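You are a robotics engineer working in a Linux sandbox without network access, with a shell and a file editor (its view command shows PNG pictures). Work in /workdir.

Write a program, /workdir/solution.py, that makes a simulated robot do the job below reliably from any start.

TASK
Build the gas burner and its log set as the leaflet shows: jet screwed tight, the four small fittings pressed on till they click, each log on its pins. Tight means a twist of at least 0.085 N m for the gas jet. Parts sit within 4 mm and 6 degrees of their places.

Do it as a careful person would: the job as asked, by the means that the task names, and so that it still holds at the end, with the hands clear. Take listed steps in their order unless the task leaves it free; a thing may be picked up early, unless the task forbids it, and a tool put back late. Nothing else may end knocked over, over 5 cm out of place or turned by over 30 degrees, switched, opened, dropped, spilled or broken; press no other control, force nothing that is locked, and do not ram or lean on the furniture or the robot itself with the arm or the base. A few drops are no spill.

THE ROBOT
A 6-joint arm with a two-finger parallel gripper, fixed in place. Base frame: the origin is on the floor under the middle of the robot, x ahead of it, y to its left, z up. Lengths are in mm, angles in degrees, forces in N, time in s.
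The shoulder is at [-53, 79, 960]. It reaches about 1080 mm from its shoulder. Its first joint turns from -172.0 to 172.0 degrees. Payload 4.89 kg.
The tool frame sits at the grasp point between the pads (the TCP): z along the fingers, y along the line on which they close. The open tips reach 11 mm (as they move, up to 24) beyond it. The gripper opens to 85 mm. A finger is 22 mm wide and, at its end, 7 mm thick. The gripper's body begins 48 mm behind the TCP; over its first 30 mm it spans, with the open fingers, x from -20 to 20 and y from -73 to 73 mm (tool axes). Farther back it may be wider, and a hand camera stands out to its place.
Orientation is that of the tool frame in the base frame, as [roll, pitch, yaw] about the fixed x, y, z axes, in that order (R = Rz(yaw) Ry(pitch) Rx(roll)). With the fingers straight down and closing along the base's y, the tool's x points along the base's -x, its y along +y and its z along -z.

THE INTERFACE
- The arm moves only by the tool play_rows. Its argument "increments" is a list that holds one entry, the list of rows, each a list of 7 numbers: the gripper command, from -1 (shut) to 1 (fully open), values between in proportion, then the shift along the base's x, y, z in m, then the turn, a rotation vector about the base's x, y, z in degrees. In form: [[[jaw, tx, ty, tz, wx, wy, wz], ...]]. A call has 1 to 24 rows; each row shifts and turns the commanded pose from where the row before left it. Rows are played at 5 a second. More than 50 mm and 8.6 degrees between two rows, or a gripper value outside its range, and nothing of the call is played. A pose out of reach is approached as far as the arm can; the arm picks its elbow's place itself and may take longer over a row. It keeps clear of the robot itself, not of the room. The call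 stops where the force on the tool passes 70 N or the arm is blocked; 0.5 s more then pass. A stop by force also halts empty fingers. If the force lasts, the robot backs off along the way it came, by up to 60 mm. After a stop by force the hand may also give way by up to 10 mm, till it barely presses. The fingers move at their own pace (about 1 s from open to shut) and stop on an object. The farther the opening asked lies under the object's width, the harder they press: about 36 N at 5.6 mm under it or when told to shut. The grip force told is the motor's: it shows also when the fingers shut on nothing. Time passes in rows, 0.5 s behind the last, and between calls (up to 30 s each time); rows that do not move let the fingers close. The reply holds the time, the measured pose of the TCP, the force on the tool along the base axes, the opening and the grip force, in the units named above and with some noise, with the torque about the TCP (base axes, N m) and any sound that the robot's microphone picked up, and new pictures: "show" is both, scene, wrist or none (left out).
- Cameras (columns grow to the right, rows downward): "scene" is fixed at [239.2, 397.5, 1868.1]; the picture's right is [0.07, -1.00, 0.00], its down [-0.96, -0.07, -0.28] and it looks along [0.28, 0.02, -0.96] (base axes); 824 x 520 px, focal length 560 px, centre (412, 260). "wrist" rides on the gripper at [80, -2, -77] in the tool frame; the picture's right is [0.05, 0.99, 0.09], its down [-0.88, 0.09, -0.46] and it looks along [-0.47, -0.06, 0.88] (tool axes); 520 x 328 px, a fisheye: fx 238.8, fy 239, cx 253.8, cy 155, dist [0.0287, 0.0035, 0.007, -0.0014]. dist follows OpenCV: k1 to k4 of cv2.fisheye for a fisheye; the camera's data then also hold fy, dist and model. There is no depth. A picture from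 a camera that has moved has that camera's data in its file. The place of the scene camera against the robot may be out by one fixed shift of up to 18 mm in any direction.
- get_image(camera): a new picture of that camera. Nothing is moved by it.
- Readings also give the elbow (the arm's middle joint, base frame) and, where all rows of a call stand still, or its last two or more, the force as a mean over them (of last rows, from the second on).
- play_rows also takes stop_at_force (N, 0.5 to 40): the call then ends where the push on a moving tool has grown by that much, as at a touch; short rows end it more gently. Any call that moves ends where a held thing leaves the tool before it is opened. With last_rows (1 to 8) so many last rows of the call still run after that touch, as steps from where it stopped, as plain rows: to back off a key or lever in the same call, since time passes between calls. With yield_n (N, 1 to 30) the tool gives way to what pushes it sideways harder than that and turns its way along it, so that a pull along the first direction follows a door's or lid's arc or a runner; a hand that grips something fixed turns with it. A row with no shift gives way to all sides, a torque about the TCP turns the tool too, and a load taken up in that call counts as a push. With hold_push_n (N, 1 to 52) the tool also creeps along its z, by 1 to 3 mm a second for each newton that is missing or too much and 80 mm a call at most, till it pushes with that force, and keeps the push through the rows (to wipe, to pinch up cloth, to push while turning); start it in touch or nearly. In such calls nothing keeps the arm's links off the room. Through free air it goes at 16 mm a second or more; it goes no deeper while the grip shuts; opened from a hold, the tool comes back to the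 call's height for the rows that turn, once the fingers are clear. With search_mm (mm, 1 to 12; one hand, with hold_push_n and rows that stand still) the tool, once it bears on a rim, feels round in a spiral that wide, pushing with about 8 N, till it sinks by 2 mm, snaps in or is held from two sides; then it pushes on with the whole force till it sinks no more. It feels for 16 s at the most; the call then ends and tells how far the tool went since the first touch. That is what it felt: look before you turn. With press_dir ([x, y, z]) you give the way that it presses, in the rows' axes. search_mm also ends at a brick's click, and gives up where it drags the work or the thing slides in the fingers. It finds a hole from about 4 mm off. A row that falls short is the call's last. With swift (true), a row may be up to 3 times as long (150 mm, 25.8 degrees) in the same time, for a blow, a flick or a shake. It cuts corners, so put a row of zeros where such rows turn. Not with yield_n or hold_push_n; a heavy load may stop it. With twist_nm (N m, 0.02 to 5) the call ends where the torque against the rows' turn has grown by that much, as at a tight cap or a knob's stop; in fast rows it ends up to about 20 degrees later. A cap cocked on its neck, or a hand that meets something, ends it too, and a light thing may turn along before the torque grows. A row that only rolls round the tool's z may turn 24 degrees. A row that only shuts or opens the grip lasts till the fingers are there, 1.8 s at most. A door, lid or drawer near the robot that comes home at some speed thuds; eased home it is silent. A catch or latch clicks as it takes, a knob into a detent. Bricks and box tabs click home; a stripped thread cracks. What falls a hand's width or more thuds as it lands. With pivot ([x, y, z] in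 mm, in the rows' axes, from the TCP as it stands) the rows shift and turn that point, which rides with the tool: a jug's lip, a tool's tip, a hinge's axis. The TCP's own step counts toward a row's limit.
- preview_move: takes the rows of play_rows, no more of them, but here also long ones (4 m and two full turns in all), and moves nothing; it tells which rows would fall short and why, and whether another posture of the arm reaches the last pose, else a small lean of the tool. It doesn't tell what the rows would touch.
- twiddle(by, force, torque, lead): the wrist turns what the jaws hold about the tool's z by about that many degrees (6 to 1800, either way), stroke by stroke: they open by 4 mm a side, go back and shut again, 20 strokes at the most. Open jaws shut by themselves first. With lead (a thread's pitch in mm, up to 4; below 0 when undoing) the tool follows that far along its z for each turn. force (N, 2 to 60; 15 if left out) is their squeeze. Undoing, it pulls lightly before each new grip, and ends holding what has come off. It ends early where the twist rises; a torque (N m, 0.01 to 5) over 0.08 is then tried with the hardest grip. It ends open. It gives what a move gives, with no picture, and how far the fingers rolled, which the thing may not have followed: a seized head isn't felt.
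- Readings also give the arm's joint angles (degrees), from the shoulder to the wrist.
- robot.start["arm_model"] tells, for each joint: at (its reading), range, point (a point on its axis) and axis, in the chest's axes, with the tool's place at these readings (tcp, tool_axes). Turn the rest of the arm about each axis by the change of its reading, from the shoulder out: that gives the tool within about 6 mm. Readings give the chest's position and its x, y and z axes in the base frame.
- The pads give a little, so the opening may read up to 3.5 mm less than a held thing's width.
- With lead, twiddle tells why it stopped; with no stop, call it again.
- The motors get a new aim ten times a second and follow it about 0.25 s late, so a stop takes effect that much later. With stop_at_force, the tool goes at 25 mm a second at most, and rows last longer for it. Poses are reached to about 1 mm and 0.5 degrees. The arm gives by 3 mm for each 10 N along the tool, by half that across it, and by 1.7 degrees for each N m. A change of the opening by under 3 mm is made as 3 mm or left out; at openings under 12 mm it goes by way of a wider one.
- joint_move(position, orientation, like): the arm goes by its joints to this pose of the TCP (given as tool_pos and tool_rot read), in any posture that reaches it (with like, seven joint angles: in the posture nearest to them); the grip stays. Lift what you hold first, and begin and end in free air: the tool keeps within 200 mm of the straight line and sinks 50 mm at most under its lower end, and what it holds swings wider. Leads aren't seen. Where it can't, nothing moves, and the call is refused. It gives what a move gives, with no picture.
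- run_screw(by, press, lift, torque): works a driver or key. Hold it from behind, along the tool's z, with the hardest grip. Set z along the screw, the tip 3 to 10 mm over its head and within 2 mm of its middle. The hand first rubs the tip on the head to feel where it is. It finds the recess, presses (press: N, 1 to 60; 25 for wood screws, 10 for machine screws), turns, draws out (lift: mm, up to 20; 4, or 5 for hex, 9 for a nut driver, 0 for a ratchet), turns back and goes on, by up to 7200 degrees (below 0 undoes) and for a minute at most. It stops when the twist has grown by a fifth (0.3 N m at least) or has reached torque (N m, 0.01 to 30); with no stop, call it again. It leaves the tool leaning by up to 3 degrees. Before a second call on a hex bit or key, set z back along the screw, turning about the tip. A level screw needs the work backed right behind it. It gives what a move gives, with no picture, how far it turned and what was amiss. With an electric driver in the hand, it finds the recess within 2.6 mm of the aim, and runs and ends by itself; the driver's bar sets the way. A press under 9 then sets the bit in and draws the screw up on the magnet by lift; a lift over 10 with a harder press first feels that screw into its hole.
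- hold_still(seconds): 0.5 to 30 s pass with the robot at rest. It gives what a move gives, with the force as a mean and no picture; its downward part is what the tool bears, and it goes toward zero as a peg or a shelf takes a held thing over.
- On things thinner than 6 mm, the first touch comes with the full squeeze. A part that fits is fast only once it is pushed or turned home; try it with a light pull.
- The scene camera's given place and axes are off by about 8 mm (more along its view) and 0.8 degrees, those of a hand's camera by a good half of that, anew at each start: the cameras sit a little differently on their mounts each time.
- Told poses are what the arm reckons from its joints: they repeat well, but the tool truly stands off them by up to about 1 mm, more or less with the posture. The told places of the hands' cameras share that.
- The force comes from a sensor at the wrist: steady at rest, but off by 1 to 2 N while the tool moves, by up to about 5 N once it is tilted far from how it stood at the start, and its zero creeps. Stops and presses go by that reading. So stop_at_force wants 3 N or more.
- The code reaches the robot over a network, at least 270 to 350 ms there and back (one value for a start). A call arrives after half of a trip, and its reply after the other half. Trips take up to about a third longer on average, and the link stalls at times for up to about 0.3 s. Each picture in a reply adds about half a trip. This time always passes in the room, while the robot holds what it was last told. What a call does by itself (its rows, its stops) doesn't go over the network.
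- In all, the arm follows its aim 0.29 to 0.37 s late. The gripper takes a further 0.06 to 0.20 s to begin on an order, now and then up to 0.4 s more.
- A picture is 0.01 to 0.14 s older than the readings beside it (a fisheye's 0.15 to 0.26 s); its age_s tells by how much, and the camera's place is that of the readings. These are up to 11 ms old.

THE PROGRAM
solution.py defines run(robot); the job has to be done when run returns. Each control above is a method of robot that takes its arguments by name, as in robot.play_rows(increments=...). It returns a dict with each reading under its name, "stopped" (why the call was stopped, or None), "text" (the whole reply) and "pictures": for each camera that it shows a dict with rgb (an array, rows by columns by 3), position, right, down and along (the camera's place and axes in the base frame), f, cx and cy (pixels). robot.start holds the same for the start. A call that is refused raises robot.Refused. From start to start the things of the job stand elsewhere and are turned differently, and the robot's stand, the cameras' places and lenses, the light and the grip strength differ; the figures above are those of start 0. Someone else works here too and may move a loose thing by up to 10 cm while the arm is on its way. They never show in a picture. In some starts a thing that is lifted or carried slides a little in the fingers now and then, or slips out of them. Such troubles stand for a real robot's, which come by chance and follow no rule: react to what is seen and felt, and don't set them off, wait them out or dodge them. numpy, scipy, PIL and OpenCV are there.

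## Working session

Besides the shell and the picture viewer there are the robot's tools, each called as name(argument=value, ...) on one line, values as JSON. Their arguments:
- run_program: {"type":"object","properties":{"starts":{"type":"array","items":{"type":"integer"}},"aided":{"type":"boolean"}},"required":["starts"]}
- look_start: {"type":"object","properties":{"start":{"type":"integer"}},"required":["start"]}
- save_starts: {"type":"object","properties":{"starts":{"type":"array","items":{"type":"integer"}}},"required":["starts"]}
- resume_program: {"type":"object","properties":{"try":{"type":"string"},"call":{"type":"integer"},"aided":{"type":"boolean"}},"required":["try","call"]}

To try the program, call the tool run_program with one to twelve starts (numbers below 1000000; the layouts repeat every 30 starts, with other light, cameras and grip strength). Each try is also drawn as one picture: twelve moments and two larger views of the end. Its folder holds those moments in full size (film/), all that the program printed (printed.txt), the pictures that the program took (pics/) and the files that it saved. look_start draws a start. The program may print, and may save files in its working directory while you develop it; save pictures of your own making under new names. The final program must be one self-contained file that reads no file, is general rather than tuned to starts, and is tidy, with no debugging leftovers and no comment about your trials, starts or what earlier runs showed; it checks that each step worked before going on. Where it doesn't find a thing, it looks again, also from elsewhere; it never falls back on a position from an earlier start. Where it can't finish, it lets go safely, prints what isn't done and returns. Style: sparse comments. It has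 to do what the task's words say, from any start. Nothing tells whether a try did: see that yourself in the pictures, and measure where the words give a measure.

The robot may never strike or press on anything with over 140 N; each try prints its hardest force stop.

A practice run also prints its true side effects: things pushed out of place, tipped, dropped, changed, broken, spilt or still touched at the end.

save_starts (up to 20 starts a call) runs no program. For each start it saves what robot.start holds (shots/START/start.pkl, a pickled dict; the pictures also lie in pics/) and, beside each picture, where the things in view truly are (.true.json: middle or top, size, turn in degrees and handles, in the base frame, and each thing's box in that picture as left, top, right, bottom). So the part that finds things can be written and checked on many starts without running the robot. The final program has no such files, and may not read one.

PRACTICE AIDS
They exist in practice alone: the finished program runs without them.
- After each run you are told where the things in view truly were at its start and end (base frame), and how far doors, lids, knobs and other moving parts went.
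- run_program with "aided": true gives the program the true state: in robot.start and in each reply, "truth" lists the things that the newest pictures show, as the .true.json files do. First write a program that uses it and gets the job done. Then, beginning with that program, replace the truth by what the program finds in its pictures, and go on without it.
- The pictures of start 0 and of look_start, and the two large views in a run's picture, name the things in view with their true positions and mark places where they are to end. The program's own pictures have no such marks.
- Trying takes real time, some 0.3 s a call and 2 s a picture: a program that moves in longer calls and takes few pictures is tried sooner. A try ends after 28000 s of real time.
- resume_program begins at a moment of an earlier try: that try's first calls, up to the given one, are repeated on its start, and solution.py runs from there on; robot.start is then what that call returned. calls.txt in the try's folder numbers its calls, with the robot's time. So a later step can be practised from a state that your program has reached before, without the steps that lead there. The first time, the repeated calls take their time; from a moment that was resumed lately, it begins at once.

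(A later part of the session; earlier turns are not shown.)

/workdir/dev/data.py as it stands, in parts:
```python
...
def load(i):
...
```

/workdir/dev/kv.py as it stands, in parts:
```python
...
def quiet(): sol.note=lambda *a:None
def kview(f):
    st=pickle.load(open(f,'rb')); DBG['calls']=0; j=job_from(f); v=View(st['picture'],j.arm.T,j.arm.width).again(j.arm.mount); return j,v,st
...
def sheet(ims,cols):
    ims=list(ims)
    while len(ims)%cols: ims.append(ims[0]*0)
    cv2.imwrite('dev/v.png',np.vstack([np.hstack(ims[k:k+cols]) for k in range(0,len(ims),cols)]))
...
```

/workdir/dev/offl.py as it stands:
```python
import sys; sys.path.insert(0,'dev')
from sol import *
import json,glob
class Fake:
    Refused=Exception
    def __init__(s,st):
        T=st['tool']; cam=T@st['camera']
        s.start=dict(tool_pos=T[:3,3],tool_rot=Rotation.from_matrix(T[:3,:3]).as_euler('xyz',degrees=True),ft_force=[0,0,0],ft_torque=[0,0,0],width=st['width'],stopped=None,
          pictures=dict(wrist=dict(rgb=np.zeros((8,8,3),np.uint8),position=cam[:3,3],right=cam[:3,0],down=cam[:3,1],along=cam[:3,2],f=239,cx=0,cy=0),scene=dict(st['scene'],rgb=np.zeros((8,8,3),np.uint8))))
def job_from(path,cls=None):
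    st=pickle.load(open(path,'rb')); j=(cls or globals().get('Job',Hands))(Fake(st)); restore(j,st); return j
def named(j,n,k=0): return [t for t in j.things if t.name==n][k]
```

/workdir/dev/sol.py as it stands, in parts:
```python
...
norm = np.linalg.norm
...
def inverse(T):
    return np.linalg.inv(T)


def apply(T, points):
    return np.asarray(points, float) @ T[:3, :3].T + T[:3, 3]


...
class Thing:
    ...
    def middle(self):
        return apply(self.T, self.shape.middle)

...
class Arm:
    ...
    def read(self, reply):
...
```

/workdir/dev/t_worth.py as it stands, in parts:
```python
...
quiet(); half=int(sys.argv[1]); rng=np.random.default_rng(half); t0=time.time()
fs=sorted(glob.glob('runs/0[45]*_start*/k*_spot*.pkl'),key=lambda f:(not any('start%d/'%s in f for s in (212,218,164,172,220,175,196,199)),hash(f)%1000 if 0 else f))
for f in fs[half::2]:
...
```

run_program(starts=[428,429,430,431,432,433,434,435], aided=true)

```text
start 428: the program ran to its end; ended at 2508 s after 865 calls; force stops 0; side effects: none; picture: runs/066_start428/film.png
truly, at the start (base frame, mm): burner bar middle [147.0, 673.0, 754.0], turned 67.0 degrees; grate bar middle [527.0, 389.0, 777.0], turned -44.0 degrees; grate bar middle [638.0, 176.0, 777.0], turned 67.0 degrees; oak log middle [165.0, 870.0, 763.0], turned 49.0 degrees; ash log middle [27.0, 947.0, 763.0], turned -123.0 degrees; birch log middle [683.0, 288.0, 750.0], turned -69.0 degrees; charred log middle [642.0, 462.0, 750.0], turned -40.0 degrees; birch log middle [738.0, 539.0, 750.0], turned -179.0 degrees; gas jet middle [476.0, 470.0, 748.0], turned -128.0 degrees; pilot hood middle [383.0, 368.0, 747.0], turned 169.0 degrees; spark electrode middle [527.0, 628.0,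 747.0], turned -169.0 degrees; flame sensor middle [549.0, 309.0, 746.0], turned 150.0 degrees; igniter button middle [419.0, 778.0, 749.0], turned -123.0 degrees; wooden rest middle [151.0, 703.0, 742.0], turned -39.0 degrees; burner pan middle [342.0, 594.0, 763.0], turned -38.0 degrees
truly, at the end (base frame, mm): burner bar middle [351.0, 610.0, 784.0], turned -38.0 degrees; grate bar middle [527.0, 389.0, 777.0], turned -44.0 degrees; grate bar middle [638.0, 176.0, 777.0], turned 67.0 degrees; oak log middle [165.0, 870.0, 763.0], turned 49.0 degrees; ash log middle [27.0, 947.0, 763.0], turned -123.0 degrees; birch log middle [-43.0, 740.0, 750.0], turned 90.0 degrees; charred log middle [798.0, 280.0, 750.0], turned -180.0 degrees; birch log middle [617.0, 600.0, 750.0], turned 122.0 degrees; pilot hood middle [222.0, 577.0, 777.0], turned -174.0 degrees; spark electrode middle [257.0, 550.0, 779.0], turned 52.0 degrees; flame sensor middle [293.0, 522.0, 781.0], turned -52.0 degrees; igniter button middle [409.0, 550.0, 805.0], turned -164.0 degrees; leaflet middle [529.0, 889.0, 871.0], turned -36.0 degrees; burner pan middle [342.0, 594.0, 763.0], turned -38.0 degrees
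Stopped: the igniter button could not be mounted

start 429: the program ran to its end; ended at 1214 s after 499 calls; force stops 0; side effects: none; picture: runs/066_start429/film.png
truly, at the start (base frame, mm): burner bar middle [634.0, -267.0, 763.0], turned 128.0 degrees; grate bar middle [250.0, -287.0, 787.0], turned 138.0 degrees; grate bar middle [192.0, -524.0, 787.0], turned -76.0 degrees; oak log middle [879.0, -64.0, 773.0], turned -66.0 degrees; ash log middle [676.0, -134.0, 773.0], turned -22.0 degrees; birch log middle [63.0, -568.0, 760.0], turned -35.0 degrees; charred log middle [444.0, -772.0, 760.0], turned 126.0 degrees; birch log middle [244.0, -737.0, 760.0], turned -30.0 degrees; gas jet middle [232.0, -406.0, 758.0], turned -159.0 degrees; pilot hood middle [168.0, -481.0, 757.0], turned -151.0 degrees; spark electrode middle [290.0, -619.0, 757.0], turned -32.0 degrees; flame sensor middle [119.0, -647.0, 755.0], turned 147.0 degrees; igniter button middle [396.0, -584.0, 759.0], turned -145.0 degrees; burner pan middle [445.0, -361.0, 773.0], turned -139.0 degrees; wooden rest middle [617.0, -228.0, 752.0], turned -132.0 degrees; leaflet middle [735.0, -578.0, 881.0], turned -142.0 degrees
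truly, at the end (base frame, mm): burner bar middle [459.0, -373.0, 793.0], turned -139.0 degrees; grate bar middle [250.0, -287.0, 787.0], turned 138.0 degrees; grate bar middle [186.0, -532.0, 787.0], turned -76.0 degrees; oak log middle [879.0, -64.0, 773.0], turned -66.0 degrees; ash log middle [676.0, -134.0, 773.0], turned -22.0 degrees; birch log middle [63.0, -568.0, 760.0], turned -35.0 degrees; charred log middle [444.0, -772.0, 760.0], turned 126.0 degrees; birch log middle [244.0, -737.0, 760.0], turned -30.0 degrees; pilot hood middle [453.0, -240.0, 786.0], turned 86.0 degrees; spark electrode middle [419.0, -270.0, 788.0], turned -65.0 degrees; flame sensor middle [385.0, -299.0, 790.0], turned -2.0 degrees; igniter button middle [334.0, -449.0, 776.0], turned -160.0 degrees; burner pan middle [445.0, -361.0, 773.0], turned -139.0 degrees
Stopped: the igniter button could not be mounted

start 430: the program ran to its end; ended at 3404 s after 1131 calls; force stops 0; side effects: burner button on the floor; picture: runs/066_start430/film.png
truly, at the start (base frame, mm): burner bar middle [370.0, 830.0, 757.0], turned 59.0 degrees; grate bar middle [623.0, 268.0, 780.0], turned 55.0 degrees; grate bar middle [632.0, 412.0, 780.0], turned -27.0 degrees; oak log middle [276.0, 836.0, 766.0], turned -114.0 degrees; ash log middle [142.0, 882.0, 766.0], turned -155.0 degrees; birch log middle [801.0, 264.0, 753.0], turned -115.0 degrees; charred log middle [746.0, 512.0, 753.0], turned 121.0 degrees; birch log middle [903.0, 524.0, 753.0], turned -53.0 degrees; gas jet middle [730.0, 700.0, 751.0], turned -30.0 degrees; pilot hood middle [628.0, 693.0, 750.0], turned -23.0 degrees; spark electrode middle [504.0, 371.0, 750.0], turned -83.0 degrees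; flame sensor middle [350.0, 502.0, 749.0], turned -158.0 degrees; igniter button middle [454.0, 405.0, 752.0], turned -121.0 degrees
truly, at the end (base frame, mm): burner bar middle [507.0, 631.0, 787.0], turned -53.0 degrees; grate bar middle [618.0, 264.0, 780.0], turned 60.0 degrees; grate bar middle [647.0, 330.0, 753.0], turned -111.0 degrees; oak log middle [276.0, 836.0, 766.0], turned -114.0 degrees; ash log middle [142.0, 882.0, 766.0], turned -155.0 degrees; birch log middle [766.0, 266.0, 756.0], turned -151.0 degrees; charred log middle [746.0, 512.0, 753.0], turned 121.0 degrees; birch log middle [903.0, 524.0, 753.0], turned -53.0 degrees; gas jet middle [435.0, 727.0, 773.0], turned 127.0 degrees; pilot hood middle [374.0, 635.0, 780.0], turned 54.0 degrees; spark electrode middle [401.0, 599.0, 782.0], turned 81.0 degrees; flame sensor middle [428.0, 563.0, 784.0], turned -68.0 degrees; igniter button middle [124.0, 300.0, 13.0], turned 64.0 degrees
Stopped: the igniter button could not be mounted

start 431: the program ran to its end; ended at 2970 s after 1085 calls; force stops 0; side effects: set top was dropped, not set down; set log rear was dropped, not set down; set top was dropped, not set down; picture: runs/066_start431/film.png
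truly, at the start (base frame, mm): burner bar middle [566.0, 397.0, 746.0], turned 29.0 degrees; grate bar middle [700.0, -93.0, 770.0], turned -60.0 degrees; grate bar middle [672.0, -183.0, 770.0], turned -53.0 degrees; oak log middle [598.0, 635.0, 756.0], turned -149.0 degrees; ash log middle [562.0, 505.0, 756.0], turned 28.0 degrees; birch log middle [998.0, -45.0, 743.0], turned -104.0 degrees; charred log middle [679.0, -309.0, 743.0], turned -44.0 degrees; birch log middle [849.0, -181.0, 743.0], turned -50.0 degrees; gas jet middle [795.0, 16.0, 741.0], turned 29.0 degrees; pilot hood middle [969.0, 118.0, 740.0], turned 106.0 degrees; spark electrode middle [678.0, -15.0, 740.0], turned 82.0 degrees; flame sensor middle [848.0, 105.0, 738.0], turned -37.0 degrees; igniter button middle [829.0, -9.0, 742.0], turned 117.0 degrees; wooden rest middle [597.0, 413.0, 735.0], turned -60.0 degrees; burner pan middle [648.0, 192.0, 756.0], turned -127.0 degrees
truly, at the end (base frame, mm): burner bar middle [664.0, 184.0, 776.0], turned -127.0 degrees; grate bar middle [710.0, 246.0, 786.0], turned 53.0 degrees; grate bar middle [614.0, 119.0, 786.0], turned 53.0 degrees; oak log middle [698.0, 155.0, 828.0], turned 53.0 degrees; ash log middle [627.0, 210.0, 828.0], turned 53.0 degrees; birch log middle [709.0, 246.0, 849.0], turned -12.0 degrees; charred log middle [663.0, 182.0, 849.0], turned -37.0 degrees; birch log middle [616.0, 119.0, 849.0], turned 118.0 degrees; pilot hood middle [631.0, 312.0, 769.0], turned 112.0 degrees; spark electrode middle [603.0, 276.0, 771.0], turned 136.0 degrees; flame sensor middle [576.0, 241.0, 773.0], turned -157.0 degrees; igniter button middle [513.0, 157.0, 762.0], turned 56.0 degrees; burner pan middle [648.0, 192.0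, 756.0], turned -127.0 degrees; wooden rest middle [597.0, 413.0, 735.0], turned -60.0 degrees; leaflet middle [940.0, 392.0, 864.0], turned -72.0 degrees

start 432: the program ran to its end; ended at 1673 s after 364 calls; force stops 0; side effects: none; picture: runs/066_start432/film.png
truly, at the start (base frame, mm): burner bar middle [431.0, 757.0, 753.0], turned 42.0 degrees; grate bar middle [892.0, 477.0, 777.0], turned -163.0 degrees; grate bar middle [685.0, 310.0, 777.0], turned 6.0 degrees; oak log middle [291.0, 705.0, 762.0], turned 55.0 degrees; ash log middle [274.0, 954.0, 762.0], turned -92.0 degrees; birch log middle [736.0, 394.0, 750.0], turned -53.0 degrees; charred log middle [823.0, 416.0, 750.0], turned -45.0 degrees; birch log middle [740.0, 211.0, 750.0], turned 37.0 degrees; gas jet middle [952.0, 338.0, 747.0], turned 59.0 degrees; pilot hood middle [657.0, 660.0, 747.0], turned 20.0 degrees; spark electrode middle [880.0, 272.0, 746.0], turned 29.0 degrees; flame sensor middle [869.0, 156.0, 745.0], turned 66.0 degrees; igniter button middle [548.0, 271.0, 748.0], turned -102.0 degrees; burner pan middle [515.0, 520.0, 763.0], turned -42.0 degrees
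truly, at the end (base frame, mm): burner bar middle [518.0, 612.0, 767.0], turned -23.0 degrees; grate bar middle [892.0, 477.0, 777.0], turned -163.0 degrees; grate bar middle [685.0, 310.0, 777.0], turned 6.0 degrees; oak log middle [330.0, 791.0, 762.0], turned 56.0 degrees; ash log middle [274.0, 954.0, 762.0], turned -92.0 degrees; birch log middle [736.0, 394.0, 750.0], turned -53.0 degrees; charred log middle [823.0, 416.0, 750.0], turned -45.0 degrees; birch log middle [740.0, 211.0, 750.0], turned 37.0 degrees; gas jet middle [435.0, 614.0, 769.0], turned -42.0 degrees; pilot hood middle [657.0, 660.0, 747.0], turned 20.0 degrees; spark electrode middle [880.0, 272.0, 746.0], turned 29.0 degrees; flame sensor middle [869.0, 156.0, 745.0], turned 66.0 degrees; leaflet middle [770.0, 798.0, 870.0], turned -42.0 degrees; wooden rest middle [442.0, 745.0, 742.0], turned -41.0 degrees; burner pan middle [515.0, 520.0, 763.0], turned -42.0 degrees
Stopped: the burner bar could not be mounted

start 433: the program ran to its end; ended at 623 s after 239 calls; force stops 0; side effects: none; picture: runs/066_start433/film.png
truly, at the start (base frame, mm): burner bar middle [414.0, 654.0, 746.0], turned 40.0 degrees; grate bar middle [826.0, 402.0, 770.0], turned 59.0 degrees; grate bar middle [685.0, 131.0, 770.0], turned -63.0 degrees; oak log middle [347.0, 740.0, 756.0], turned 41.0 degrees; ash log middle [259.0, 877.0, 756.0], turned -28.0 degrees; birch log middle [801.0, 221.0, 743.0], turned 148.0 degrees; charred log middle [721.0, 50.0, 743.0], turned -8.0 degrees; birch log middle [856.0, 261.0, 743.0], turned -50.0 degrees; gas jet middle [584.0, 152.0, 741.0], turned -81.0 degrees; pilot hood middle [703.0, 351.0, 740.0], turned 34.0 degrees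; spark electrode middle [820.0, 72.0, 740.0], turned -14.0 degrees; flame sensor middle [446.0, 273.0, 738.0], turned -65.0 degrees; igniter button middle [615.0, 285.0, 742.0], turned 59.0 degrees
truly, at the end (base frame, mm): burner bar middle [533.0, 481.0, 776.0], turned -51.0 degrees; grate bar middle [826.0, 402.0, 770.0], turned 59.0 degrees; grate bar middle [685.0, 131.0, 770.0], turned -63.0 degrees; oak log middle [347.0, 740.0, 756.0], turned 41.0 degrees; ash log middle [259.0, 877.0, 756.0], turned -28.0 degrees; birch log middle [801.0, 221.0, 743.0], turned 148.0 degrees; charred log middle [721.0, 50.0, 743.0], turned -8.0 degrees; birch log middle [856.0, 261.0, 743.0], turned -50.0 degrees; pilot hood middle [400.0, 480.0, 769.0], turned 149.0 degrees; spark electrode middle [428.0, 445.0, 771.0], turned -67.0 degrees; flame sensor middle [445.0, 371.0, 738.0], turned -168.0 degrees; igniter button middle [615.0, 285.0, 742.0], turned 59.0 degrees; burner pan middle [521.0, 468.0, 756.0], turned -51.0 degrees; wooden rest middle [430.0, 685.0, 735.0], turned -42.0 degrees
Stopped: the flame sensor could not be mounted

start 434: the program ran to its end; ended at 535 s after 193 calls; force stops 0; side effects: none; picture: runs/066_start434/film.png
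truly, at the start (base frame, mm): burner bar middle [365.0, 673.0, 752.0], turned 44.0 degrees; grate bar middle [849.0, 483.0, 778.0], turned 22.0 degrees; grate bar middle [586.0, 253.0, 778.0], turned 11.0 degrees; oak log middle [162.0, 841.0, 764.0], turned 35.0 degrees; ash log middle [222.0, 719.0, 764.0], turned 57.0 degrees; birch log middle [700.0, 218.0, 751.0], turned 35.0 degrees; charred log middle [828.0, 187.0, 751.0], turned -150.0 degrees; birch log middle [787.0, 364.0, 751.0], turned -50.0 degrees; gas jet middle [594.0, 678.0, 749.0], turned -93.0 degrees; pilot hood middle [719.0, 447.0, 748.0], turned 105.0 degrees; spark electrode middle [655.0, 348.0, 748.0], turned 101.0 degrees; flame sensor middle [378.0, 438.0, 746.0], turned -77.0 degrees; igniter button middle [701.0, 519.0, 750.0], turned -31.0 degrees; wooden rest middle [340.0, 729.0, 743.0], turned -20.0 degrees; burner pan middle [487.0, 533.0, 764.0], turned -47.0 degrees
truly, at the end (base frame, mm): burner bar middle [497.0, 547.0, 784.0], turned -47.0 degrees; grate bar middle [849.0, 483.0, 778.0], turned 22.0 degrees; oak log middle [162.0, 841.0, 764.0], turned 35.0 degrees; ash log middle [222.0, 719.0, 764.0], turned 57.0 degrees; birch log middle [700.0, 218.0, 751.0], turned 35.0 degrees; charred log middle [828.0, 187.0, 751.0], turned -150.0 degrees; birch log middle [787.0, 364.0, 751.0], turned -50.0 degrees; pilot hood middle [365.0, 536.0, 777.0], turned 164.0 degrees; spark electrode middle [515.0, 411.0, 763.0], turned -151.0 degrees; flame sensor middle [378.0, 438.0, 746.0], turned -77.0 degrees; igniter button middle [701.0, 519.0, 750.0], turned -31.0 degrees; burner pan middle [487.0, 533.0, 764.0], turned -47.0 degrees
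Stopped: the spark electrode could not be mounted

start 435: the program ran to its end; ended at 1746 s after 585 calls; force stops 0; side effects: burner button on the floor; picture: runs/066_start435/film.png
truly, at the start (base frame, mm): burner bar middle [813.0, 68.0, 764.0], turned -24.0 degrees; grate bar middle [484.0, -315.0, 788.0], turned -113.0 degrees; grate bar middle [438.0, -393.0, 788.0], turned -123.0 degrees; oak log middle [942.0, 85.0, 773.0], turned -19.0 degrees; ash log middle [1004.0, 298.0, 773.0], turned -2.0 degrees; birch log middle [358.0, -540.0, 761.0], turned -114.0 degrees; charred log middle [638.0, -587.0, 761.0], turned 89.0 degrees; birch log middle [572.0, -419.0, 761.0], turned -129.0 degrees; gas jet middle [709.0, -366.0, 758.0], turned -4.0 degrees; pilot hood middle [627.0, -438.0, 758.0], turned -174.0 degrees; spark electrode middle [848.0, -221.0, 757.0], turned 97.0 degrees; flame sensor middle [750.0, -426.0, 756.0], turned -4.0 degrees; igniter button middle [513.0, -131.0, 759.0], turned 40.0 degrees; wooden rest middle [816.0, 56.0, 753.0], turned -116.0 degrees; burner pan middle [713.0, -137.0, 774.0], turned -106.0 degrees
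truly, at the end (base frame, mm): burner bar middle [731.0, -139.0, 794.0], turned -106.0 degrees; grate bar middle [484.0, -315.0, 788.0], turned -113.0 degrees; grate bar middle [438.0, -393.0, 788.0], turned -123.0 degrees; oak log middle [942.0, 85.0, 773.0], turned -19.0 degrees; ash log middle [1004.0, 298.0, 773.0], turned -2.0 degrees; birch log middle [358.0, -540.0, 761.0], turned -114.0 degrees; charred log middle [797.0, 243.0, 761.0], turned 90.0 degrees; birch log middle [571.0, -419.0, 761.0], turned -129.0 degrees; pilot hood middle [652.0, -32.0, 787.0], turned 155.0 degrees; spark electrode middle [640.0, -75.0, 789.0], turned -102.0 degrees; flame sensor middle [628.0, -119.0, 791.0], turned -30.0 degrees; wooden rest middle [816.0, 56.0, 753.0], turned -116.0 degrees; burner pan middle [713.0, -137.0, 774.0], turned -106.0 degrees; leaflet middle [1063.0, -250.0, 882.0], turned -123.0 degrees
Stopped: the igniter button could not be mounted
```

```bash
cd /workdir && dev/sum.sh 066 | sed -E 's/ \(spot@[0-9]+ ([0-9.]+)\)/ s\1/g' | cut -c1-170 | awk '/^==/{n=0} {if (n++<11) print}'
```

```text
== 066_start428
   [43 gas jet DROPPED [113.   5. 117.]] ga f
   [140 burner bar DROPPED [225.  64. 122.]] s0.21 f bu f pi sp f fl
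   [382 igniter button DROPPED [ 94. -37. 117.]] s0.35 s0.25 s0.33 s0.31 s0.32
   [436 igniter button the igniter button is not to be seen] s0.0 s0.27 s0.33 s0.3 s0.33
   [491 igniter button the igniter button is not to be seen] s0.0 s0.24 s0.33 s0.31 s0.33
   [546 igniter button the igniter button is not to be seen] s0.0 s0.28 s0.33 s0.3 s0.3
   [601 igniter button the igniter button is not to be seen] s0.0 s0.27 s0.33 s0.31
   [630 in the way birch log] f s0.0 s0.29 s0.28
   [659 in the way charred log] f s0.0 s0.31 s0.32 f (last@692 0.42) s0.3 s0.32 s0.29
   [707 in the way birch log] f s0.0 s0.0 s0.33 s0.33
== 066_start429 <45  {'heard': 'thud'} [-0.1, 0.5, -0.3] 31.80>
   [48 gas jet DROPPED [183. -98. 117.]] ga
   [117 burner bar DROPPED [-131.   23.  123.]] f bu
   [187 in the way grate bar] f
   [201 pilot hood SLIP] f
   [234 pilot hood SLIP] pi
   [299 spark electrode DROPPED [270.  80. 119.]] sp f <387  {'heard': 'thud'} [-0.4, 0.6, 1.7] 30.40>
   [390 flame sensor DROPPED [358.   3. 146.]] s0.03 f fl
   [477 igniter button DROPPED [136. -14. 117.]]
   [481 igniter button the igniter button cannot be reached]
   [485 igniter button the igniter button cannot be reached]
== 066_start430 f
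   [64 gas jet DROPPED [ 83.  60. 116.]] s0.25 s0.4 s0.49 s0.41 s0.4 s0.46 s0.45 s0.37
   [142 gas jet the gas jet is not to be seen] s0.27 s0.4 s0.48
   [172 in the way burner bar] f s0.4 s0.44 s0.42 s0.41 s0.44 s0.39 s0.39 s0.47 s0.38 s0.41 s0.47 s0.36 s0.48
   [289 gas jet the gas jet is not to be seen] s0.36 s0.4 s0.39 s0.38
   [304 mistaken gas jet pilot hood]
   [306 mistaken gas jet pilot hood] s0.44 f (last@312 0.35) s0.37 s0.36 s0.51 s0.37 s0.44 s0.39 RAKE@358 s0.42 s0.38 s0.39 f (last@378 0.19) s0.35 s0.38 s0.41 (last@392 
   [421 mistaken gas jet pilot hood]
   [423 mistaken gas jet pilot hood] s0.44
   [425 mistaken gas jet pilot hood]
   [427 mistaken gas jet pilot hood]
== 066_start431
   [41 gas jet DROPPED [-36. 138. 116.]] (meas@60 0.51) ga f
   [119 burner bar SLIP] bu f pi sp f <271  {'heard': 'thud'} [0.6, -0.3, 0.4] 30.40>
   [274 flame sensor DROPPED [-38. 187. 119.]] s0.13 f fl
   [360 igniter button DROPPED [ 58. 119. 117.]] s0.0 f ig gr.43 gr.46 gr.52 (last@492 0.54) as <526  {'heard': 'thud'} [-0.1, 0.4, -0.9] 60.00>
   [529 oak log DROPPED [-282. -219.  182.]] s0.0 f
   [593 oak log SLIP] s0.0 f (reg@658 0.57) oa <685  {'heard': 'thud'} [-0.6, -1.5, 0.5] 42.80>
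   [688 birch log DROPPED [-85. 195. 183.]] s0.0 f (last@717 0.27) (meas@723 0.26) RAKE@738 RAKE@750 f f (last@793 0.28) (meas@799 0.21)
   [812 birch log the birch log cannot be reached] f f f <894  {'out of reach, approached as far as the arm can': 'row 2> f (last@906 0.50) (meas@914 0.4) f (meas@936 0.2
   [1027 birch log DROPPED [150. 328. 151.]] bi ch JUDGE ok 2.23
== 066_start432 f ga
   [107 burner bar DROPPED [ 24.  31. 122.]] s0.16 s0.36 s0.33 s0.32 s0.31 s0.34 s0.33
   [180 burner bar the burner bar is not to be seen] s0.38 s0.32 s0.13 s0.42 s0.17 s0.32 s0.17 s0.35 s0.21 s0.36
   [255 burner bar the burner bar is not to be seen] s0.21 s0.36 s0.18 s0.4 s0.19 s0.37 s0.33 s0.32
   [314 burner bar the burner bar cannot be reached] s0.33 s0.54 s0.54
   [350 burner bar the burner bar cannot be reached] s0.52
   [362 burner bar the burner bar cannot be reached]
   [364 [('burner bar', np.float64(79.1), 19.0, 90), ('pilot hood', np.float64(302.8), 0, 89), ('spark electro]
== 066_start433 ga bu pi f sp
   [215 flame sensor DROPPED [  71. -145.  115.]]
   [221 flame sensor the flame sensor cannot be reached]
   [225 flame sensor the flame sensor cannot be reached]
   [229 flame sensor the flame sensor cannot be reached]
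   [233 flame sensor the flame sensor cannot be reached]
   [237 flame sensor the flame sensor cannot be reached]
   [239 [('flame sensor', np.float64(53.7), 0, 100), ('igniter button', np.float64(103.5), 0, 0), ('grate bar']
== 066_start434
   [41 gas jet DROPPED [-42. 162. 117.]] ga bu pi
   [171 spark electrode DROPPED [111. -73. 116.]]
   [175 spark electrode the spark electrode cannot be reached]
   [179 spark electrode the spark electrode cannot be reached]
   [183 spark electrode the spark electrode cannot be reached]
   [187 spark electrode the spark electrode cannot be reached]
   [191 spark electrode the spark electrode cannot be reached]
   [193 [('spark electrode', np.float64(151.1), 0, 90), ('flame sensor', np.float64(68.6), 0, 101), ('igniter ]
== 066_start435 ga bu
   [113 pilot hood DROPPED [311.   3. 118.]] s0.04
   [126 in the way charred log] f pi sp f <252  {'heard': 'thud'} [-0.1, -0.3, 0.6] 30.40>
   [255 flame sensor DROPPED [249.  35. 117.]] fl <315  {'heard': 'thud, thud'} [-0.5, -0.2, 0.3] 37.60> <316  {'heard': 'thud'} [-0.7, 0.0, 0.4] 37.60>
   [318 igniter button DROPPED [  77. -139.  118.]] s0.02 s0.25 s0.29 s0.28 s0.32
   [372 igniter button the igniter button is not to be seen] s0.11 s0.23 s0.3 s0.28 s0.31
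   [427 igniter button the igniter button is not to be seen] s0.07 s0.26 s0.27 s0.31 s0.32
   [483 igniter button the igniter button is not to be seen] s0.02 s0.26 s0.24 s0.3 s0.33
   [539 igniter button the igniter button is not to be seen] s0.05 s0.27 s0.3 s0.3 f (last@572 0.00) s0.34 s0.31 s0.34
   [583 igniter button the igniter button cannot be reached]
   [585 [('igniter button', np.float64(939.9), 0, 90), ('grate bar', np.float64(366.8), 7.0, 0), ('grate bar',]
```

```bash
cd /workdir && cat > dev/t_pic.py <<'E'
from kv import *
quiet()
ims=[]
for a in sys.argv[1:]:
    d,c=a.split('@'); fs=sorted(glob.glob('runs/'+d.replace('/','_start')+'/k*_spot*'))
    f=[f for f in fs if int(f.split('/k')[1][:4])>=int(c)][0]
    j,v,st=kview(f); t=j.things[int(f.split('spot')[1][:-4])]
    tr=min(st['truth'][t.name],key=lambda x:norm(t.middle()-x['centre']))
    print(f,t.name,apply(inverse(j.pan.T),tr['centre']).round(),tr['yaw'],tr['tilt'])
    ims.append(v.rgb[:,:,::-1].copy())
sheet(ims,3)
E
python3 dev/t_pic.py 066/428@382 066/429@477 066/430@64 066/432@107 066/433@215 066/434@171 066/431@688 066/431@800 066/431@900; grep -h "gas jet" runs/066_start430/notes.txt | sed -n 5,16p | cut -c1-150
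cat > dev/t_b.py <<'E'
import pickle,numpy as np,glob,re
D=[]
for d in sorted(glob.glob('runs/0[3-6]*_start*')):
    try: L=pickle.load(open(d+'/log.pkl','rb')); s=pickle.load(open(sorted(glob.glob(d+'/s0*.pkl'))[0],'rb')); notes=open(d+'/notes.txt').read()
    except: continue
    if L[0][0]!=1 or len(L)<150 or '063_start330' in d or '066_start430' in d: continue
    P=np.linalg.inv(s['things'][0][1]); pos={c:np.array(r['tool_pos']) for c,n,k,r in L if 'tool_pos' in r}
    for c,nm,k,r in L:
        if r.get('stopped') and 'left the tool' in r['stopped']:
            g=[int(x) for x in re.findall(r'\[(\d+) \d+s .*gripped',notes) if int(x)<c][-1]
            p=(P@np.r_[pos[c],1])[:2]
            D.append((round(np.linalg.norm((pos[c]-pos[g])[:2])),round((abs(p)-(155,107)).max())))
print(len(D),sorted(D)); print(sorted(d[1] for d in D))
E
python3 dev/t_b.py
```

```text
runs/066_start428/k0386_spot10.pkl igniter button [80.  6. 66.] -164.0 0
runs/066_start429/k0481_spot10.pkl igniter button [141.  -5.  28.] -160.0 90
runs/066_start430/k0068_spot14.pkl gas jet [142.  61.  25.] 152.0 0
runs/066_start432/k0116_spot4.pkl burner bar [-59.  71.  29.] -23.0 90
runs/066_start433/k0219_spot11.pkl flame sensor [  28. -120.    7.] -168.0 100
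runs/066_start434/k0175_spot13.pkl spark electrode [108. -64.  24.] -151.0 90
runs/066_start431/k0698_spot8.pkl birch log [-21. 191.  15.] -67.0 90
runs/066_start431/k0812_spot8.pkl birch log [ 57. 215.  14.] 150.0 129
runs/066_start431/k0902_spot8.pkl birch log [ 59. 214.  14.] -120.0 129
[52 143s cpu34] plan gas jet 0.07 [ 18. 648. 768.   0.  90.  48.] [ 53. 707. 790.  -0.  90.  16.]
[64 171s cpu34] TROUBLE gas jet DROPPED [ 83.  60. 116.]
[68 178s cpu35] spot gas jet 0.25 off [-10.5  56.1  -0.5] yaw 152.0 tilt 0
[75 195s cpu42] spot gas jet 0.40 off [ -5.  152.2 -16.5] yaw 152.0 tilt 0
[90 236s cpu47] spot gas jet 0.49 off [-257.3  343.1  -15.9] yaw 152.0 tilt 0
[92 246s cpu49] spot gas jet 0.41 off [-252.2  350.   -16.5] yaw 152.0 tilt 0
[100 272s cpu58] spot gas jet 0.40 off [-284.3  209.4  -15.9] yaw 152.0 tilt 0
[114 310s cpu63] spot gas jet 0.46 off [-285.8  206.2  -16.5] yaw 152.0 tilt 0
[128 342s cpu67] spot gas jet 0.45 off [-282.5  201.   -16.5] yaw 152.0 tilt 0
[142 376s cpu75] spot gas jet 0.37 off [-253.2  350.   -16.5] yaw 152.0 tilt 0
[142 376s cpu75] TROUBLE gas jet the gas jet is not to be seen
[147 398s cpu81] spot gas jet 0.27 off [-253.3  348.1  -16.5] yaw 152.0 tilt 0
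50 [(0, 34), (0, 37), (0, 47), (0, 60), (0, 77), (0, 107), (0, 141), (0, 145), (0, 155), (0, 164), (0, 165), (0, 166), (0, 191), (0, 204), (0, 207), (0, 290), (0, 298), (0, 325), (0, 372), (1, 55), (1, 61), (1, 180), (1, 190), (1, 241), (1, 325), (2, 193), (3, 158), (6, 71), (6, 71), (8, 150), (10, 36), (16, 100), (17, 60), (17, 76), (17, 135), (19, 123), (20, 46), (20, 88), (21, 92), (21, 100), (24, 214), (25, 74), (26, 48), (29, 245), (30, 357), (46, 130), (70, 24), (113, 118), (192, 99), (315, -21)]
[-21, 24, 34, 36, 37, 46, 47, 48, 55, 60, 60, 61, 71, 71, 74, 76, 77, 88, 92, 99, 100, 100, 107, 118, 123, 130, 135, 141, 145, 150, 155, 158, 164, 165, 166, 180, 190, 191, 193, 204, 207, 214, 241, 245, 290, 298, 325, 325, 357, 372]
```

View /workdir/dev/v.png

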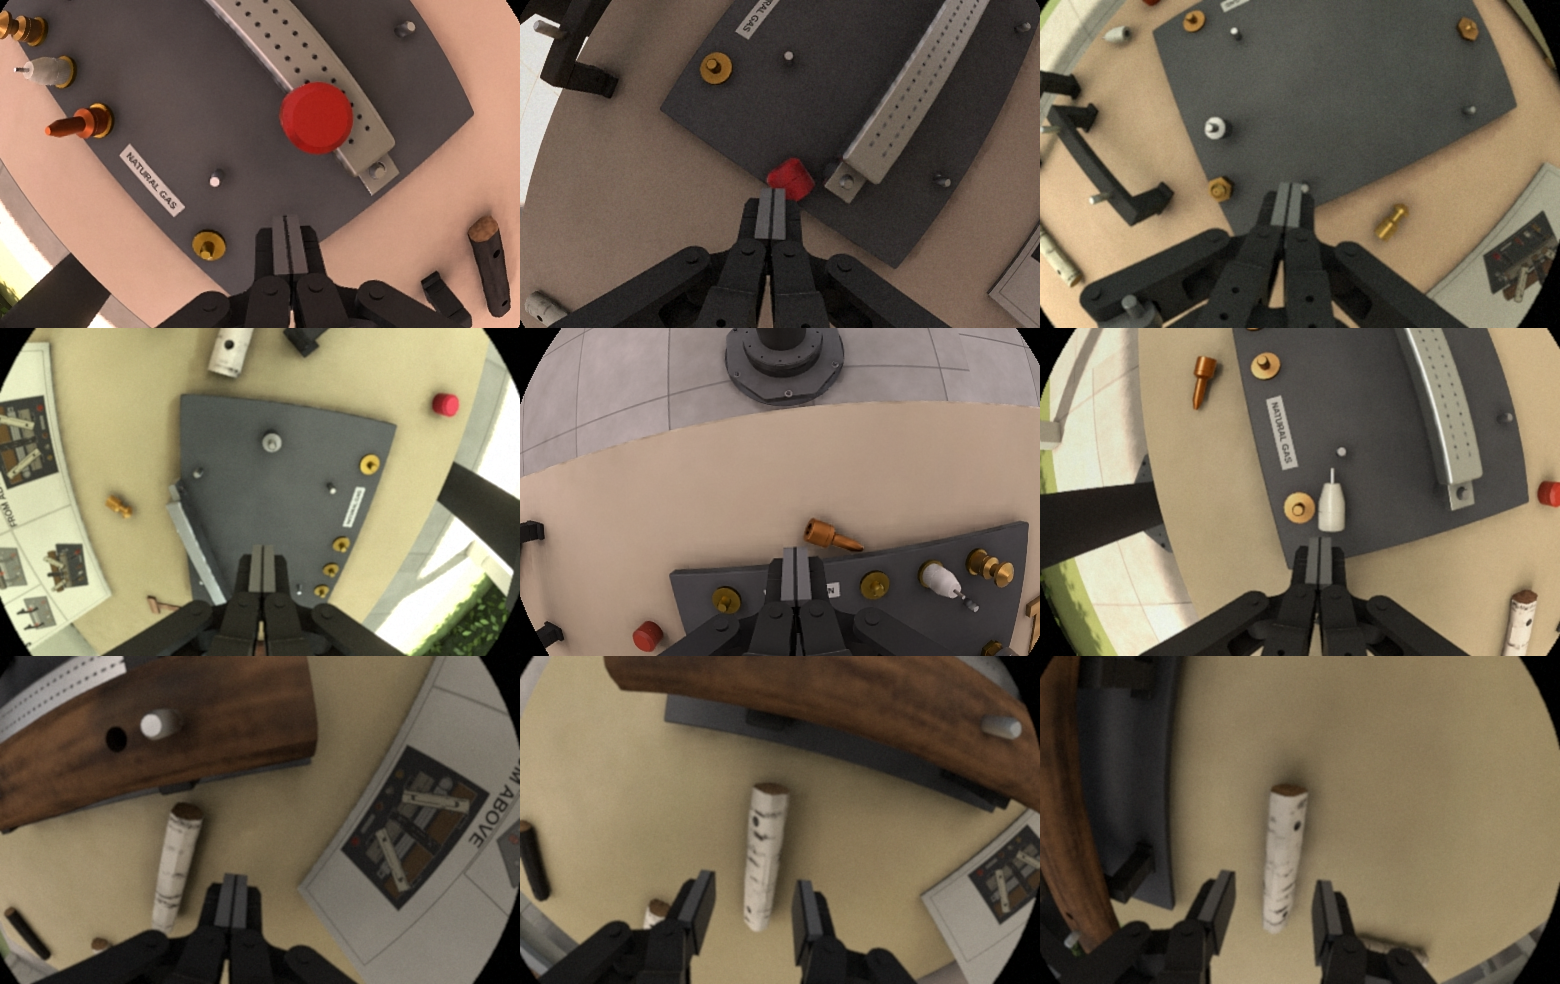

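```bash
cd /workdir && wc -l dev/src/*.py && cat dev/build.sh && cat dev/src/07_bench.py
```

```text
   92 dev/src/01_geometry.py
  187 dev/src/02_models.py
  223 dev/src/03_vision.py
  272 dev/src/04_finding.py
  208 dev/src/05_arm.py
  149 dev/src/06_grasps.py
  247 dev/src/07_bench.py
  244 dev/src/08_hands.py
  201 dev/src/09_job.py
 1823 total
#!/bin/bash
# usage: build.sh [tail.py [state.pkl]] ; build.sh final
cd /workdir
if [ "$1" = final ]; then cat dev/src/*.py | grep -v '#DBG$' > solution.py; exit; fi
cat dev/src/*.py dev/dbg.py > dev/sol.py
cp dev/sol.py solution.py
if [ -n "$2" ]; then python3 -c "import base64,zlib;print('STATE = pickle.loads(zlib.decompress(base64.b64decode(%r)))'%base64.b64encode(zlib.compress(open('$2','rb').read())))" >> solution.py; else echo "STATE = None" >> solution.py; fi
[ -n "$1" ] && cat $1 >> solution.py
python3 -m py_compile solution.py
# ---------------------------------------------------------------- moving about and looking

SEARCH_ORDER = ['oak log', 'ash log', 'burner bar', 'grate bar', 'grate bar', 'birch log', 'birch log', 'charred log',
                'igniter button', 'flame sensor', 'pilot hood', 'spark electrode', 'gas jet']
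SURE = 0.35
# Radius of each arc from which the table is surveyed, and the side to which the camera is turned on it.
ARCS = (620, -90), (480, -45), (700, -135)


class Bench:
    """What the robot knows of the table, and how it moves over it."""

    def __init__(self, robot):
        self.robot, self.arm = robot, Arm(robot)
        self.things, self.mounted = [], []
        self.pan = self.table = self.palette = None
        self.load = self.held = None
        self.doubt, self.rigour = 0.47, 1.0
        scene = View(robot.start['pictures']['scene']).T
        self.centre = scene[:3, 3] + scene[:3, 2] * (SHOULDER[2] - 220 - scene[2, 3]) / scene[2, 2]

    def room(self, *without):
        return Room(self.table, [t for t in self.things if t is not self.load and t not in without])

    def loose(self):
        return [t for t in self.things if t.name in HOLDS and t not in self.mounted]

    def scenery(self, *without):
        return [(t.shape, self.arm.T @ self.held if t is self.load else t.T) for t in self.things if t not in without]

    def gap(self, T):
        room = self.room()
        gap = room.hand_gap(T, self.arm.width)
        return min(gap, room.gap(self.load.shape.boxes, T @ self.held)) if self.load else gap

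    def overhang(self, T):
        """How far the fingers and their load reach below the TCP."""
        points = corners(hand_boxes(round(self.arm.width))[:4], T)
        if self.load:
            points = np.vstack([points, apply(T @ self.held, self.load.shape.points)])
        return T[2, 3] - points[:, 2].min()

    def route(self, goal):
        a, b = posture(self.arm.T), posture(goal)
        ends = [min(self.gap(T), 8) - 1.5 for T in (self.arm.T, goal)]
        if norm(goal[:3, 3] - self.arm.T[:3, 3]) < 70 and abs(a - b)[3:].max() < 25:
            path = between(self.arm.T, goal, 15, 4)
            if all(self.gap(T) > min(ends) for T in path):
                return path
        for height, radius in sorted(itertools.product((90, 120, 155, 200, 250, 310), (999, 600, 480, 380)),
                                     key=lambda v: v[0] - v[1] / 3):
            over = [np.r_[q[:2], max(q[2], self.table.height + height + self.overhang(T)), q[3:]]
                    for q, T in ((a, self.arm.T), (b, goal))]
            inner = [np.r_[q[0], min(q[1], radius), q[2:]] for q in over]
            legs = [sweep(p, q) for p, q in zip([a, over[0], *inner, over[1]], [over[0], *inner, over[1], b])]
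            needs = ends[0], ends[0], 18, ends[1], ends[1]
            if all(self.gap(T) > needs[k] for k in (2, 1, 3, 0, 4) for T in legs[k]):
                return sum(legs, [])
        raise Trouble('no free way for the arm')

    def go(self, goal):
        arm = self.arm
        for _ in range(2):
            if stop := arm.follow(self.route(goal)):
                raise Trouble(f'the arm {stop}')
            if norm(arm.T[:3, 3] - goal[:3, 3]) < 6:
                return
            note('short', arm.T[:3, 3] - goal[:3, 3], posture(goal))  #DBG
        BARRED.append(posture(goal))
        raise Trouble('the arm fell short of a pose')

    def view_of(self, target, distance, side=None, pitch=20):
        """Takes a picture of a point from the nearest free pose to the one asked."""
        side = bearing(self.arm.T[:3, 0]) if side is None else side
        changes = itertools.product(range(-165, 181, 15), range(-60, 21, 10), (0, 30, 60, 110))
        for veer, lean, more in sorted(changes, key=lambda c: abs(c[0]) / 3 + abs(c[1]) + c[2] / 2):
            T = self.arm.aimed(target, distance + more, hand_axes(side + veer, pitch + lean))
            if reachable(T) and T[2, 3] - self.overhang(T) > self.table.height + 45 and self.gap(T) > 22:
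                self.go(T)
                return self.arm.look()
        raise Trouble('no free place to look from')

    def overview(self, radius, side):
        """Pictures from along an arc high over the table."""
        turns = np.clip(bearing(self.centre - SHOULDER) + np.arange(-60, 49, 18), -91, 125)
        views = []
        for b in turns if bearing(self.arm.T[:3, 3] - SHOULDER) < turns[3] else turns[::-1]:
            T = pose(SHOULDER + radius * heading(b) + 80 * UP, hand_axes(b + side))
            if not self.table:
                self.arm.follow(sweep(posture(self.arm.T), posture(T)))
            elif self.gap(T) > 15:
                self.go(T)
            views.append(self.arm.look())
        return views

    def survey(self):
        """Finds the pan, the camera's error, the table and the parts."""
        views = []
        for arc in ARCS:
            views += self.overview(*arc)
            T, mount, agree = find_pan([v.again(self.arm.mount) for v in views], self.centre)
            if agree > 0.5:
                break
        else:
            raise Trouble('the burner pan is not to be seen')
        self.set_out(T, mount, views)
        inward = bearing(SHOULDER - self.pan.middle())
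        for x, y, distance, side, pitch in ((-70, -20, 215, -120, 25), (70, -20, 215, -60, -5), (0, 0, 280, -20, 25),
                                            (-60, -40, 235, 20, -15), (80, -30, 215, 70, 25), (0, -20, 235, 130, 5)):
            views.append(self.view_of(apply(T, (x, y, DECK)), distance, inward + side, pitch))
        for reaches in (9, 7, 5, 4, 3, 2), (2, 1.5, 1.5):
            T, mount, agree = calibrate(T, views, mount, (), reaches)
        note('pan', T[:3, 3], agree, 'mount', mount[:3, 3], turn_vector(mount[:3, :3]))  #DBG
        self.set_out(T, mount, views)
        arcs = list(ARCS[1:])
        for name in SEARCH_ORDER:
            while not self.discover(name, views, SURE if arcs else 0.7 * SURE) and arcs:
                views += self.overview(*arcs.pop())
        self.discover('wooden rest', views, 0)

    def set_out(self, T, mount, views):
        self.pan, self.arm.mount = Thing('burner pan', T), mount
        self.palette = Palette(T, [v.again(mount) for v in views])
        self.table = Table(T, views, self.palette)
        self.things = [self.pan, find_leaflet(self.pan, views, self.palette, self.table)]

    def discover(self, name, views, least):
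        thing, worth = find(name, views, self.palette, self.table.height, self.table.area, self.things)
        note(name, worth, thing and off(thing))  #DBG
        if worth > least:
            self.things.append(thing)
        return worth > least

    def seek(self, thing, name, views, area):
        """The likeliest part of that name on the table or else on the pan, and its worth."""
        known = [t for t in self.things[1:] if t is not thing and t.name != 'wooden rest']
        ways, floor = range(len(LIES[name]) if name in SMALL or thing.fell else 1), self.table.height
        found = find(name, views, self.palette, floor, area, known + [self.pan], ways, thing.fell)
        rim = cv2.convexHull(np.float32(apply(self.pan.T, self.pan.shape.points)[:, :2]))
        size, deck = cv2.intersectConvexConvex(np.float32(area), rim)
        if found[1] > SURE or size < 100:
            return found
        known.append(Thing('studs', self.pan.T))
        on_pan = find(name, views, self.palette, floor + DECK, deck[:, 0], known, ways, thing.fell, 'pan')
        return max(found, on_pan, key=lambda f: f[1])

    def spot(self, thing, views, area, least=SURE):
        """Looks for a loose part in the pictures; tells whether it is there."""
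        keep(self, f'spot{self.things.index(thing)}')  #DBG
        found, worth = self.seek(thing, thing.name, views, area)
        note('spot', thing.name, worth, found and off(found))  #DBG
        if there := worth > least * self.rigour * (1.35 if thing.name in SMALL else 1):
            thing.T = found.T
        draw(views[0], [(thing.shape, thing.T)], 'spot')  #DBG
        return there

    def mistaken(self, thing, views):
        """Tells whether a small part looks more like another one, and if so swaps the two."""
        rivals = [t for t in self.loose() if t.name in SMALL and thing.name in SMALL]
        best = max(rivals, key=lambda t: self.seek(thing, t.name, views, disc(thing.middle(), 15))[1], default=thing)
        thing.T, best.T = best.T, thing.T
        if best is not thing: note('TROUBLE', 'mistaken', thing.name, best.name)  #DBG
        return best is not thing

    def search(self, thing):
        """Looks for a part round where it was, then all over the table."""
        place, side = thing.middle(), bearing(self.arm.T[:3, 0])
        return self.spot(thing, [self.view_of(place, 300, side + veer) for veer in (0, 80, -80)], disc(place, 200)) \
            or any(self.spot(thing, self.overview(*arc), self.table.area) for arc in ARCS)

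    def close_views(self, thing):
        """Pictures of a part from close by, a long one lying across the first."""
        side = bearing(self.arm.T[:3, 0])
        if thing.name not in SMALL:
            side += wrap(bearing(thing.T[:3, 0]) + 90 - side, 180)
        views = [self.view_of(thing.middle(), 160 + 0.4 * thing.shape.radius, side)]
        if propped(thing):
            side, end = bearing(self.arm.T[:3, 0]), 0.67 * thing.shape.radius * thing.T[:3, 0]
            views += [self.view_of(thing.middle() + s * end, 190, side + s * 90, -5) for s in (-1, 1)]
        return views

    def orient(self, thing, views, up):
        """Tells a top log's underside from its top: by the bark if it lies flat, else by how it was set down."""
        seen = bark(thing, views[0])
        if not thing.fell:
            thing.bark = seen
            return
        if roll_of(thing):
            over = thing.T[:3, 2] @ up < 0
        else:
            over = max(np.sum(thing.bark * s) for s in (seen, seen[::-1, ::-1])) < thing.likeness
            note('bark', max(np.sum(thing.bark * s) for s in (seen, seen[::-1, ::-1])))  #DBG
            thing.likeness -= 0.05 * over
        if over:
            thing.T = thing.T @ pose(2 * thing.shape.middle, rx(180))
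            settle(thing, views, self.scenery(thing), 2)
        note('orient', over, roll_of(thing), off(thing))  #DBG

    def locate(self, thing):
        """Finds a loose part from close by, wherever it has got to."""
        up = thing.T[:3, 2]
        for least in [1.5 * SURE] + [SURE] * 4:
            place, views = thing.middle(), self.close_views(thing)
            if self.spot(thing, views, disc(place, 40), least):
                if norm(thing.middle() - place) < 25 and not self.mistaken(thing, views):
                    if thing.name in TOP_LOGS:
                        self.orient(thing, views, up)
                    return
            elif not self.search(thing):
                break
        raise Trouble(f'the {thing.name} is not to be seen')

    def assembly(self):
        """The pan and what is mounted on it, as one shape."""
        return Shape(*[Solid(s.tone, apply(inverse(self.pan.T) @ t.T, s.points), s.trust)
                       for t in [self.pan] + self.mounted for s in t.shape.solids])

    def move_pan(self, T):
        change = T @ inverse(self.pan.T)
        for thing in [self.pan] + self.mounted:
            thing.T = change @ thing.T

    def register(self, view):
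        """Fits the pan and what is on it to a fresh picture."""
        T, agree = fit_pose(self.assembly(), self.pan.T, [view], (2, 2, 0.6, 0.02, 0.02, 0.6),
                            self.scenery(self.pan, *self.mounted), reaches=(4, 3, 2, 1.5))
        note('register', T[:3, 3] - self.pan.T[:3, 3], turn_vector(T[:3, :3] @ self.pan.T[:3, :3].T), agree)  #DBG
        if agree < self.doubt:
            if not self.search_pan():
                self.doubt = max(0.25, agree - 0.1)
            raise Trouble('the burner pan had to be found anew')
        self.move_pan(T)

    def search_pan(self):
        """Finds the pan from high up; tells whether it has moved."""
        views, others = self.overview(*ARCS[0]), self.scenery(self.pan, self.load, *self.mounted)
        shape, fits = self.assembly(), []
        for T in self.pan.T, *patches('burner pan', views, self.palette, self.table, others):
            T = T @ pose(R=rz(180 * (T[:3, 0] @ self.pan.T[:3, 0] < 0)))
            fits.append(fit_pose(shape, T, views, (20, 20, 0.1, 0.02, 0.02, 5), others, reaches=(9, 7, 5, 4, 3, 2)))
        T = max(fits, key=lambda f: f[1])[0]
        note('pan found', T[:3, 3] - self.pan.T[:3, 3], [f[1] for f in fits])  #DBG
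        moved = norm(T[:3, 3] - self.pan.T[:3, 3]) > 3
        self.move_pan(T)
        return moved
```

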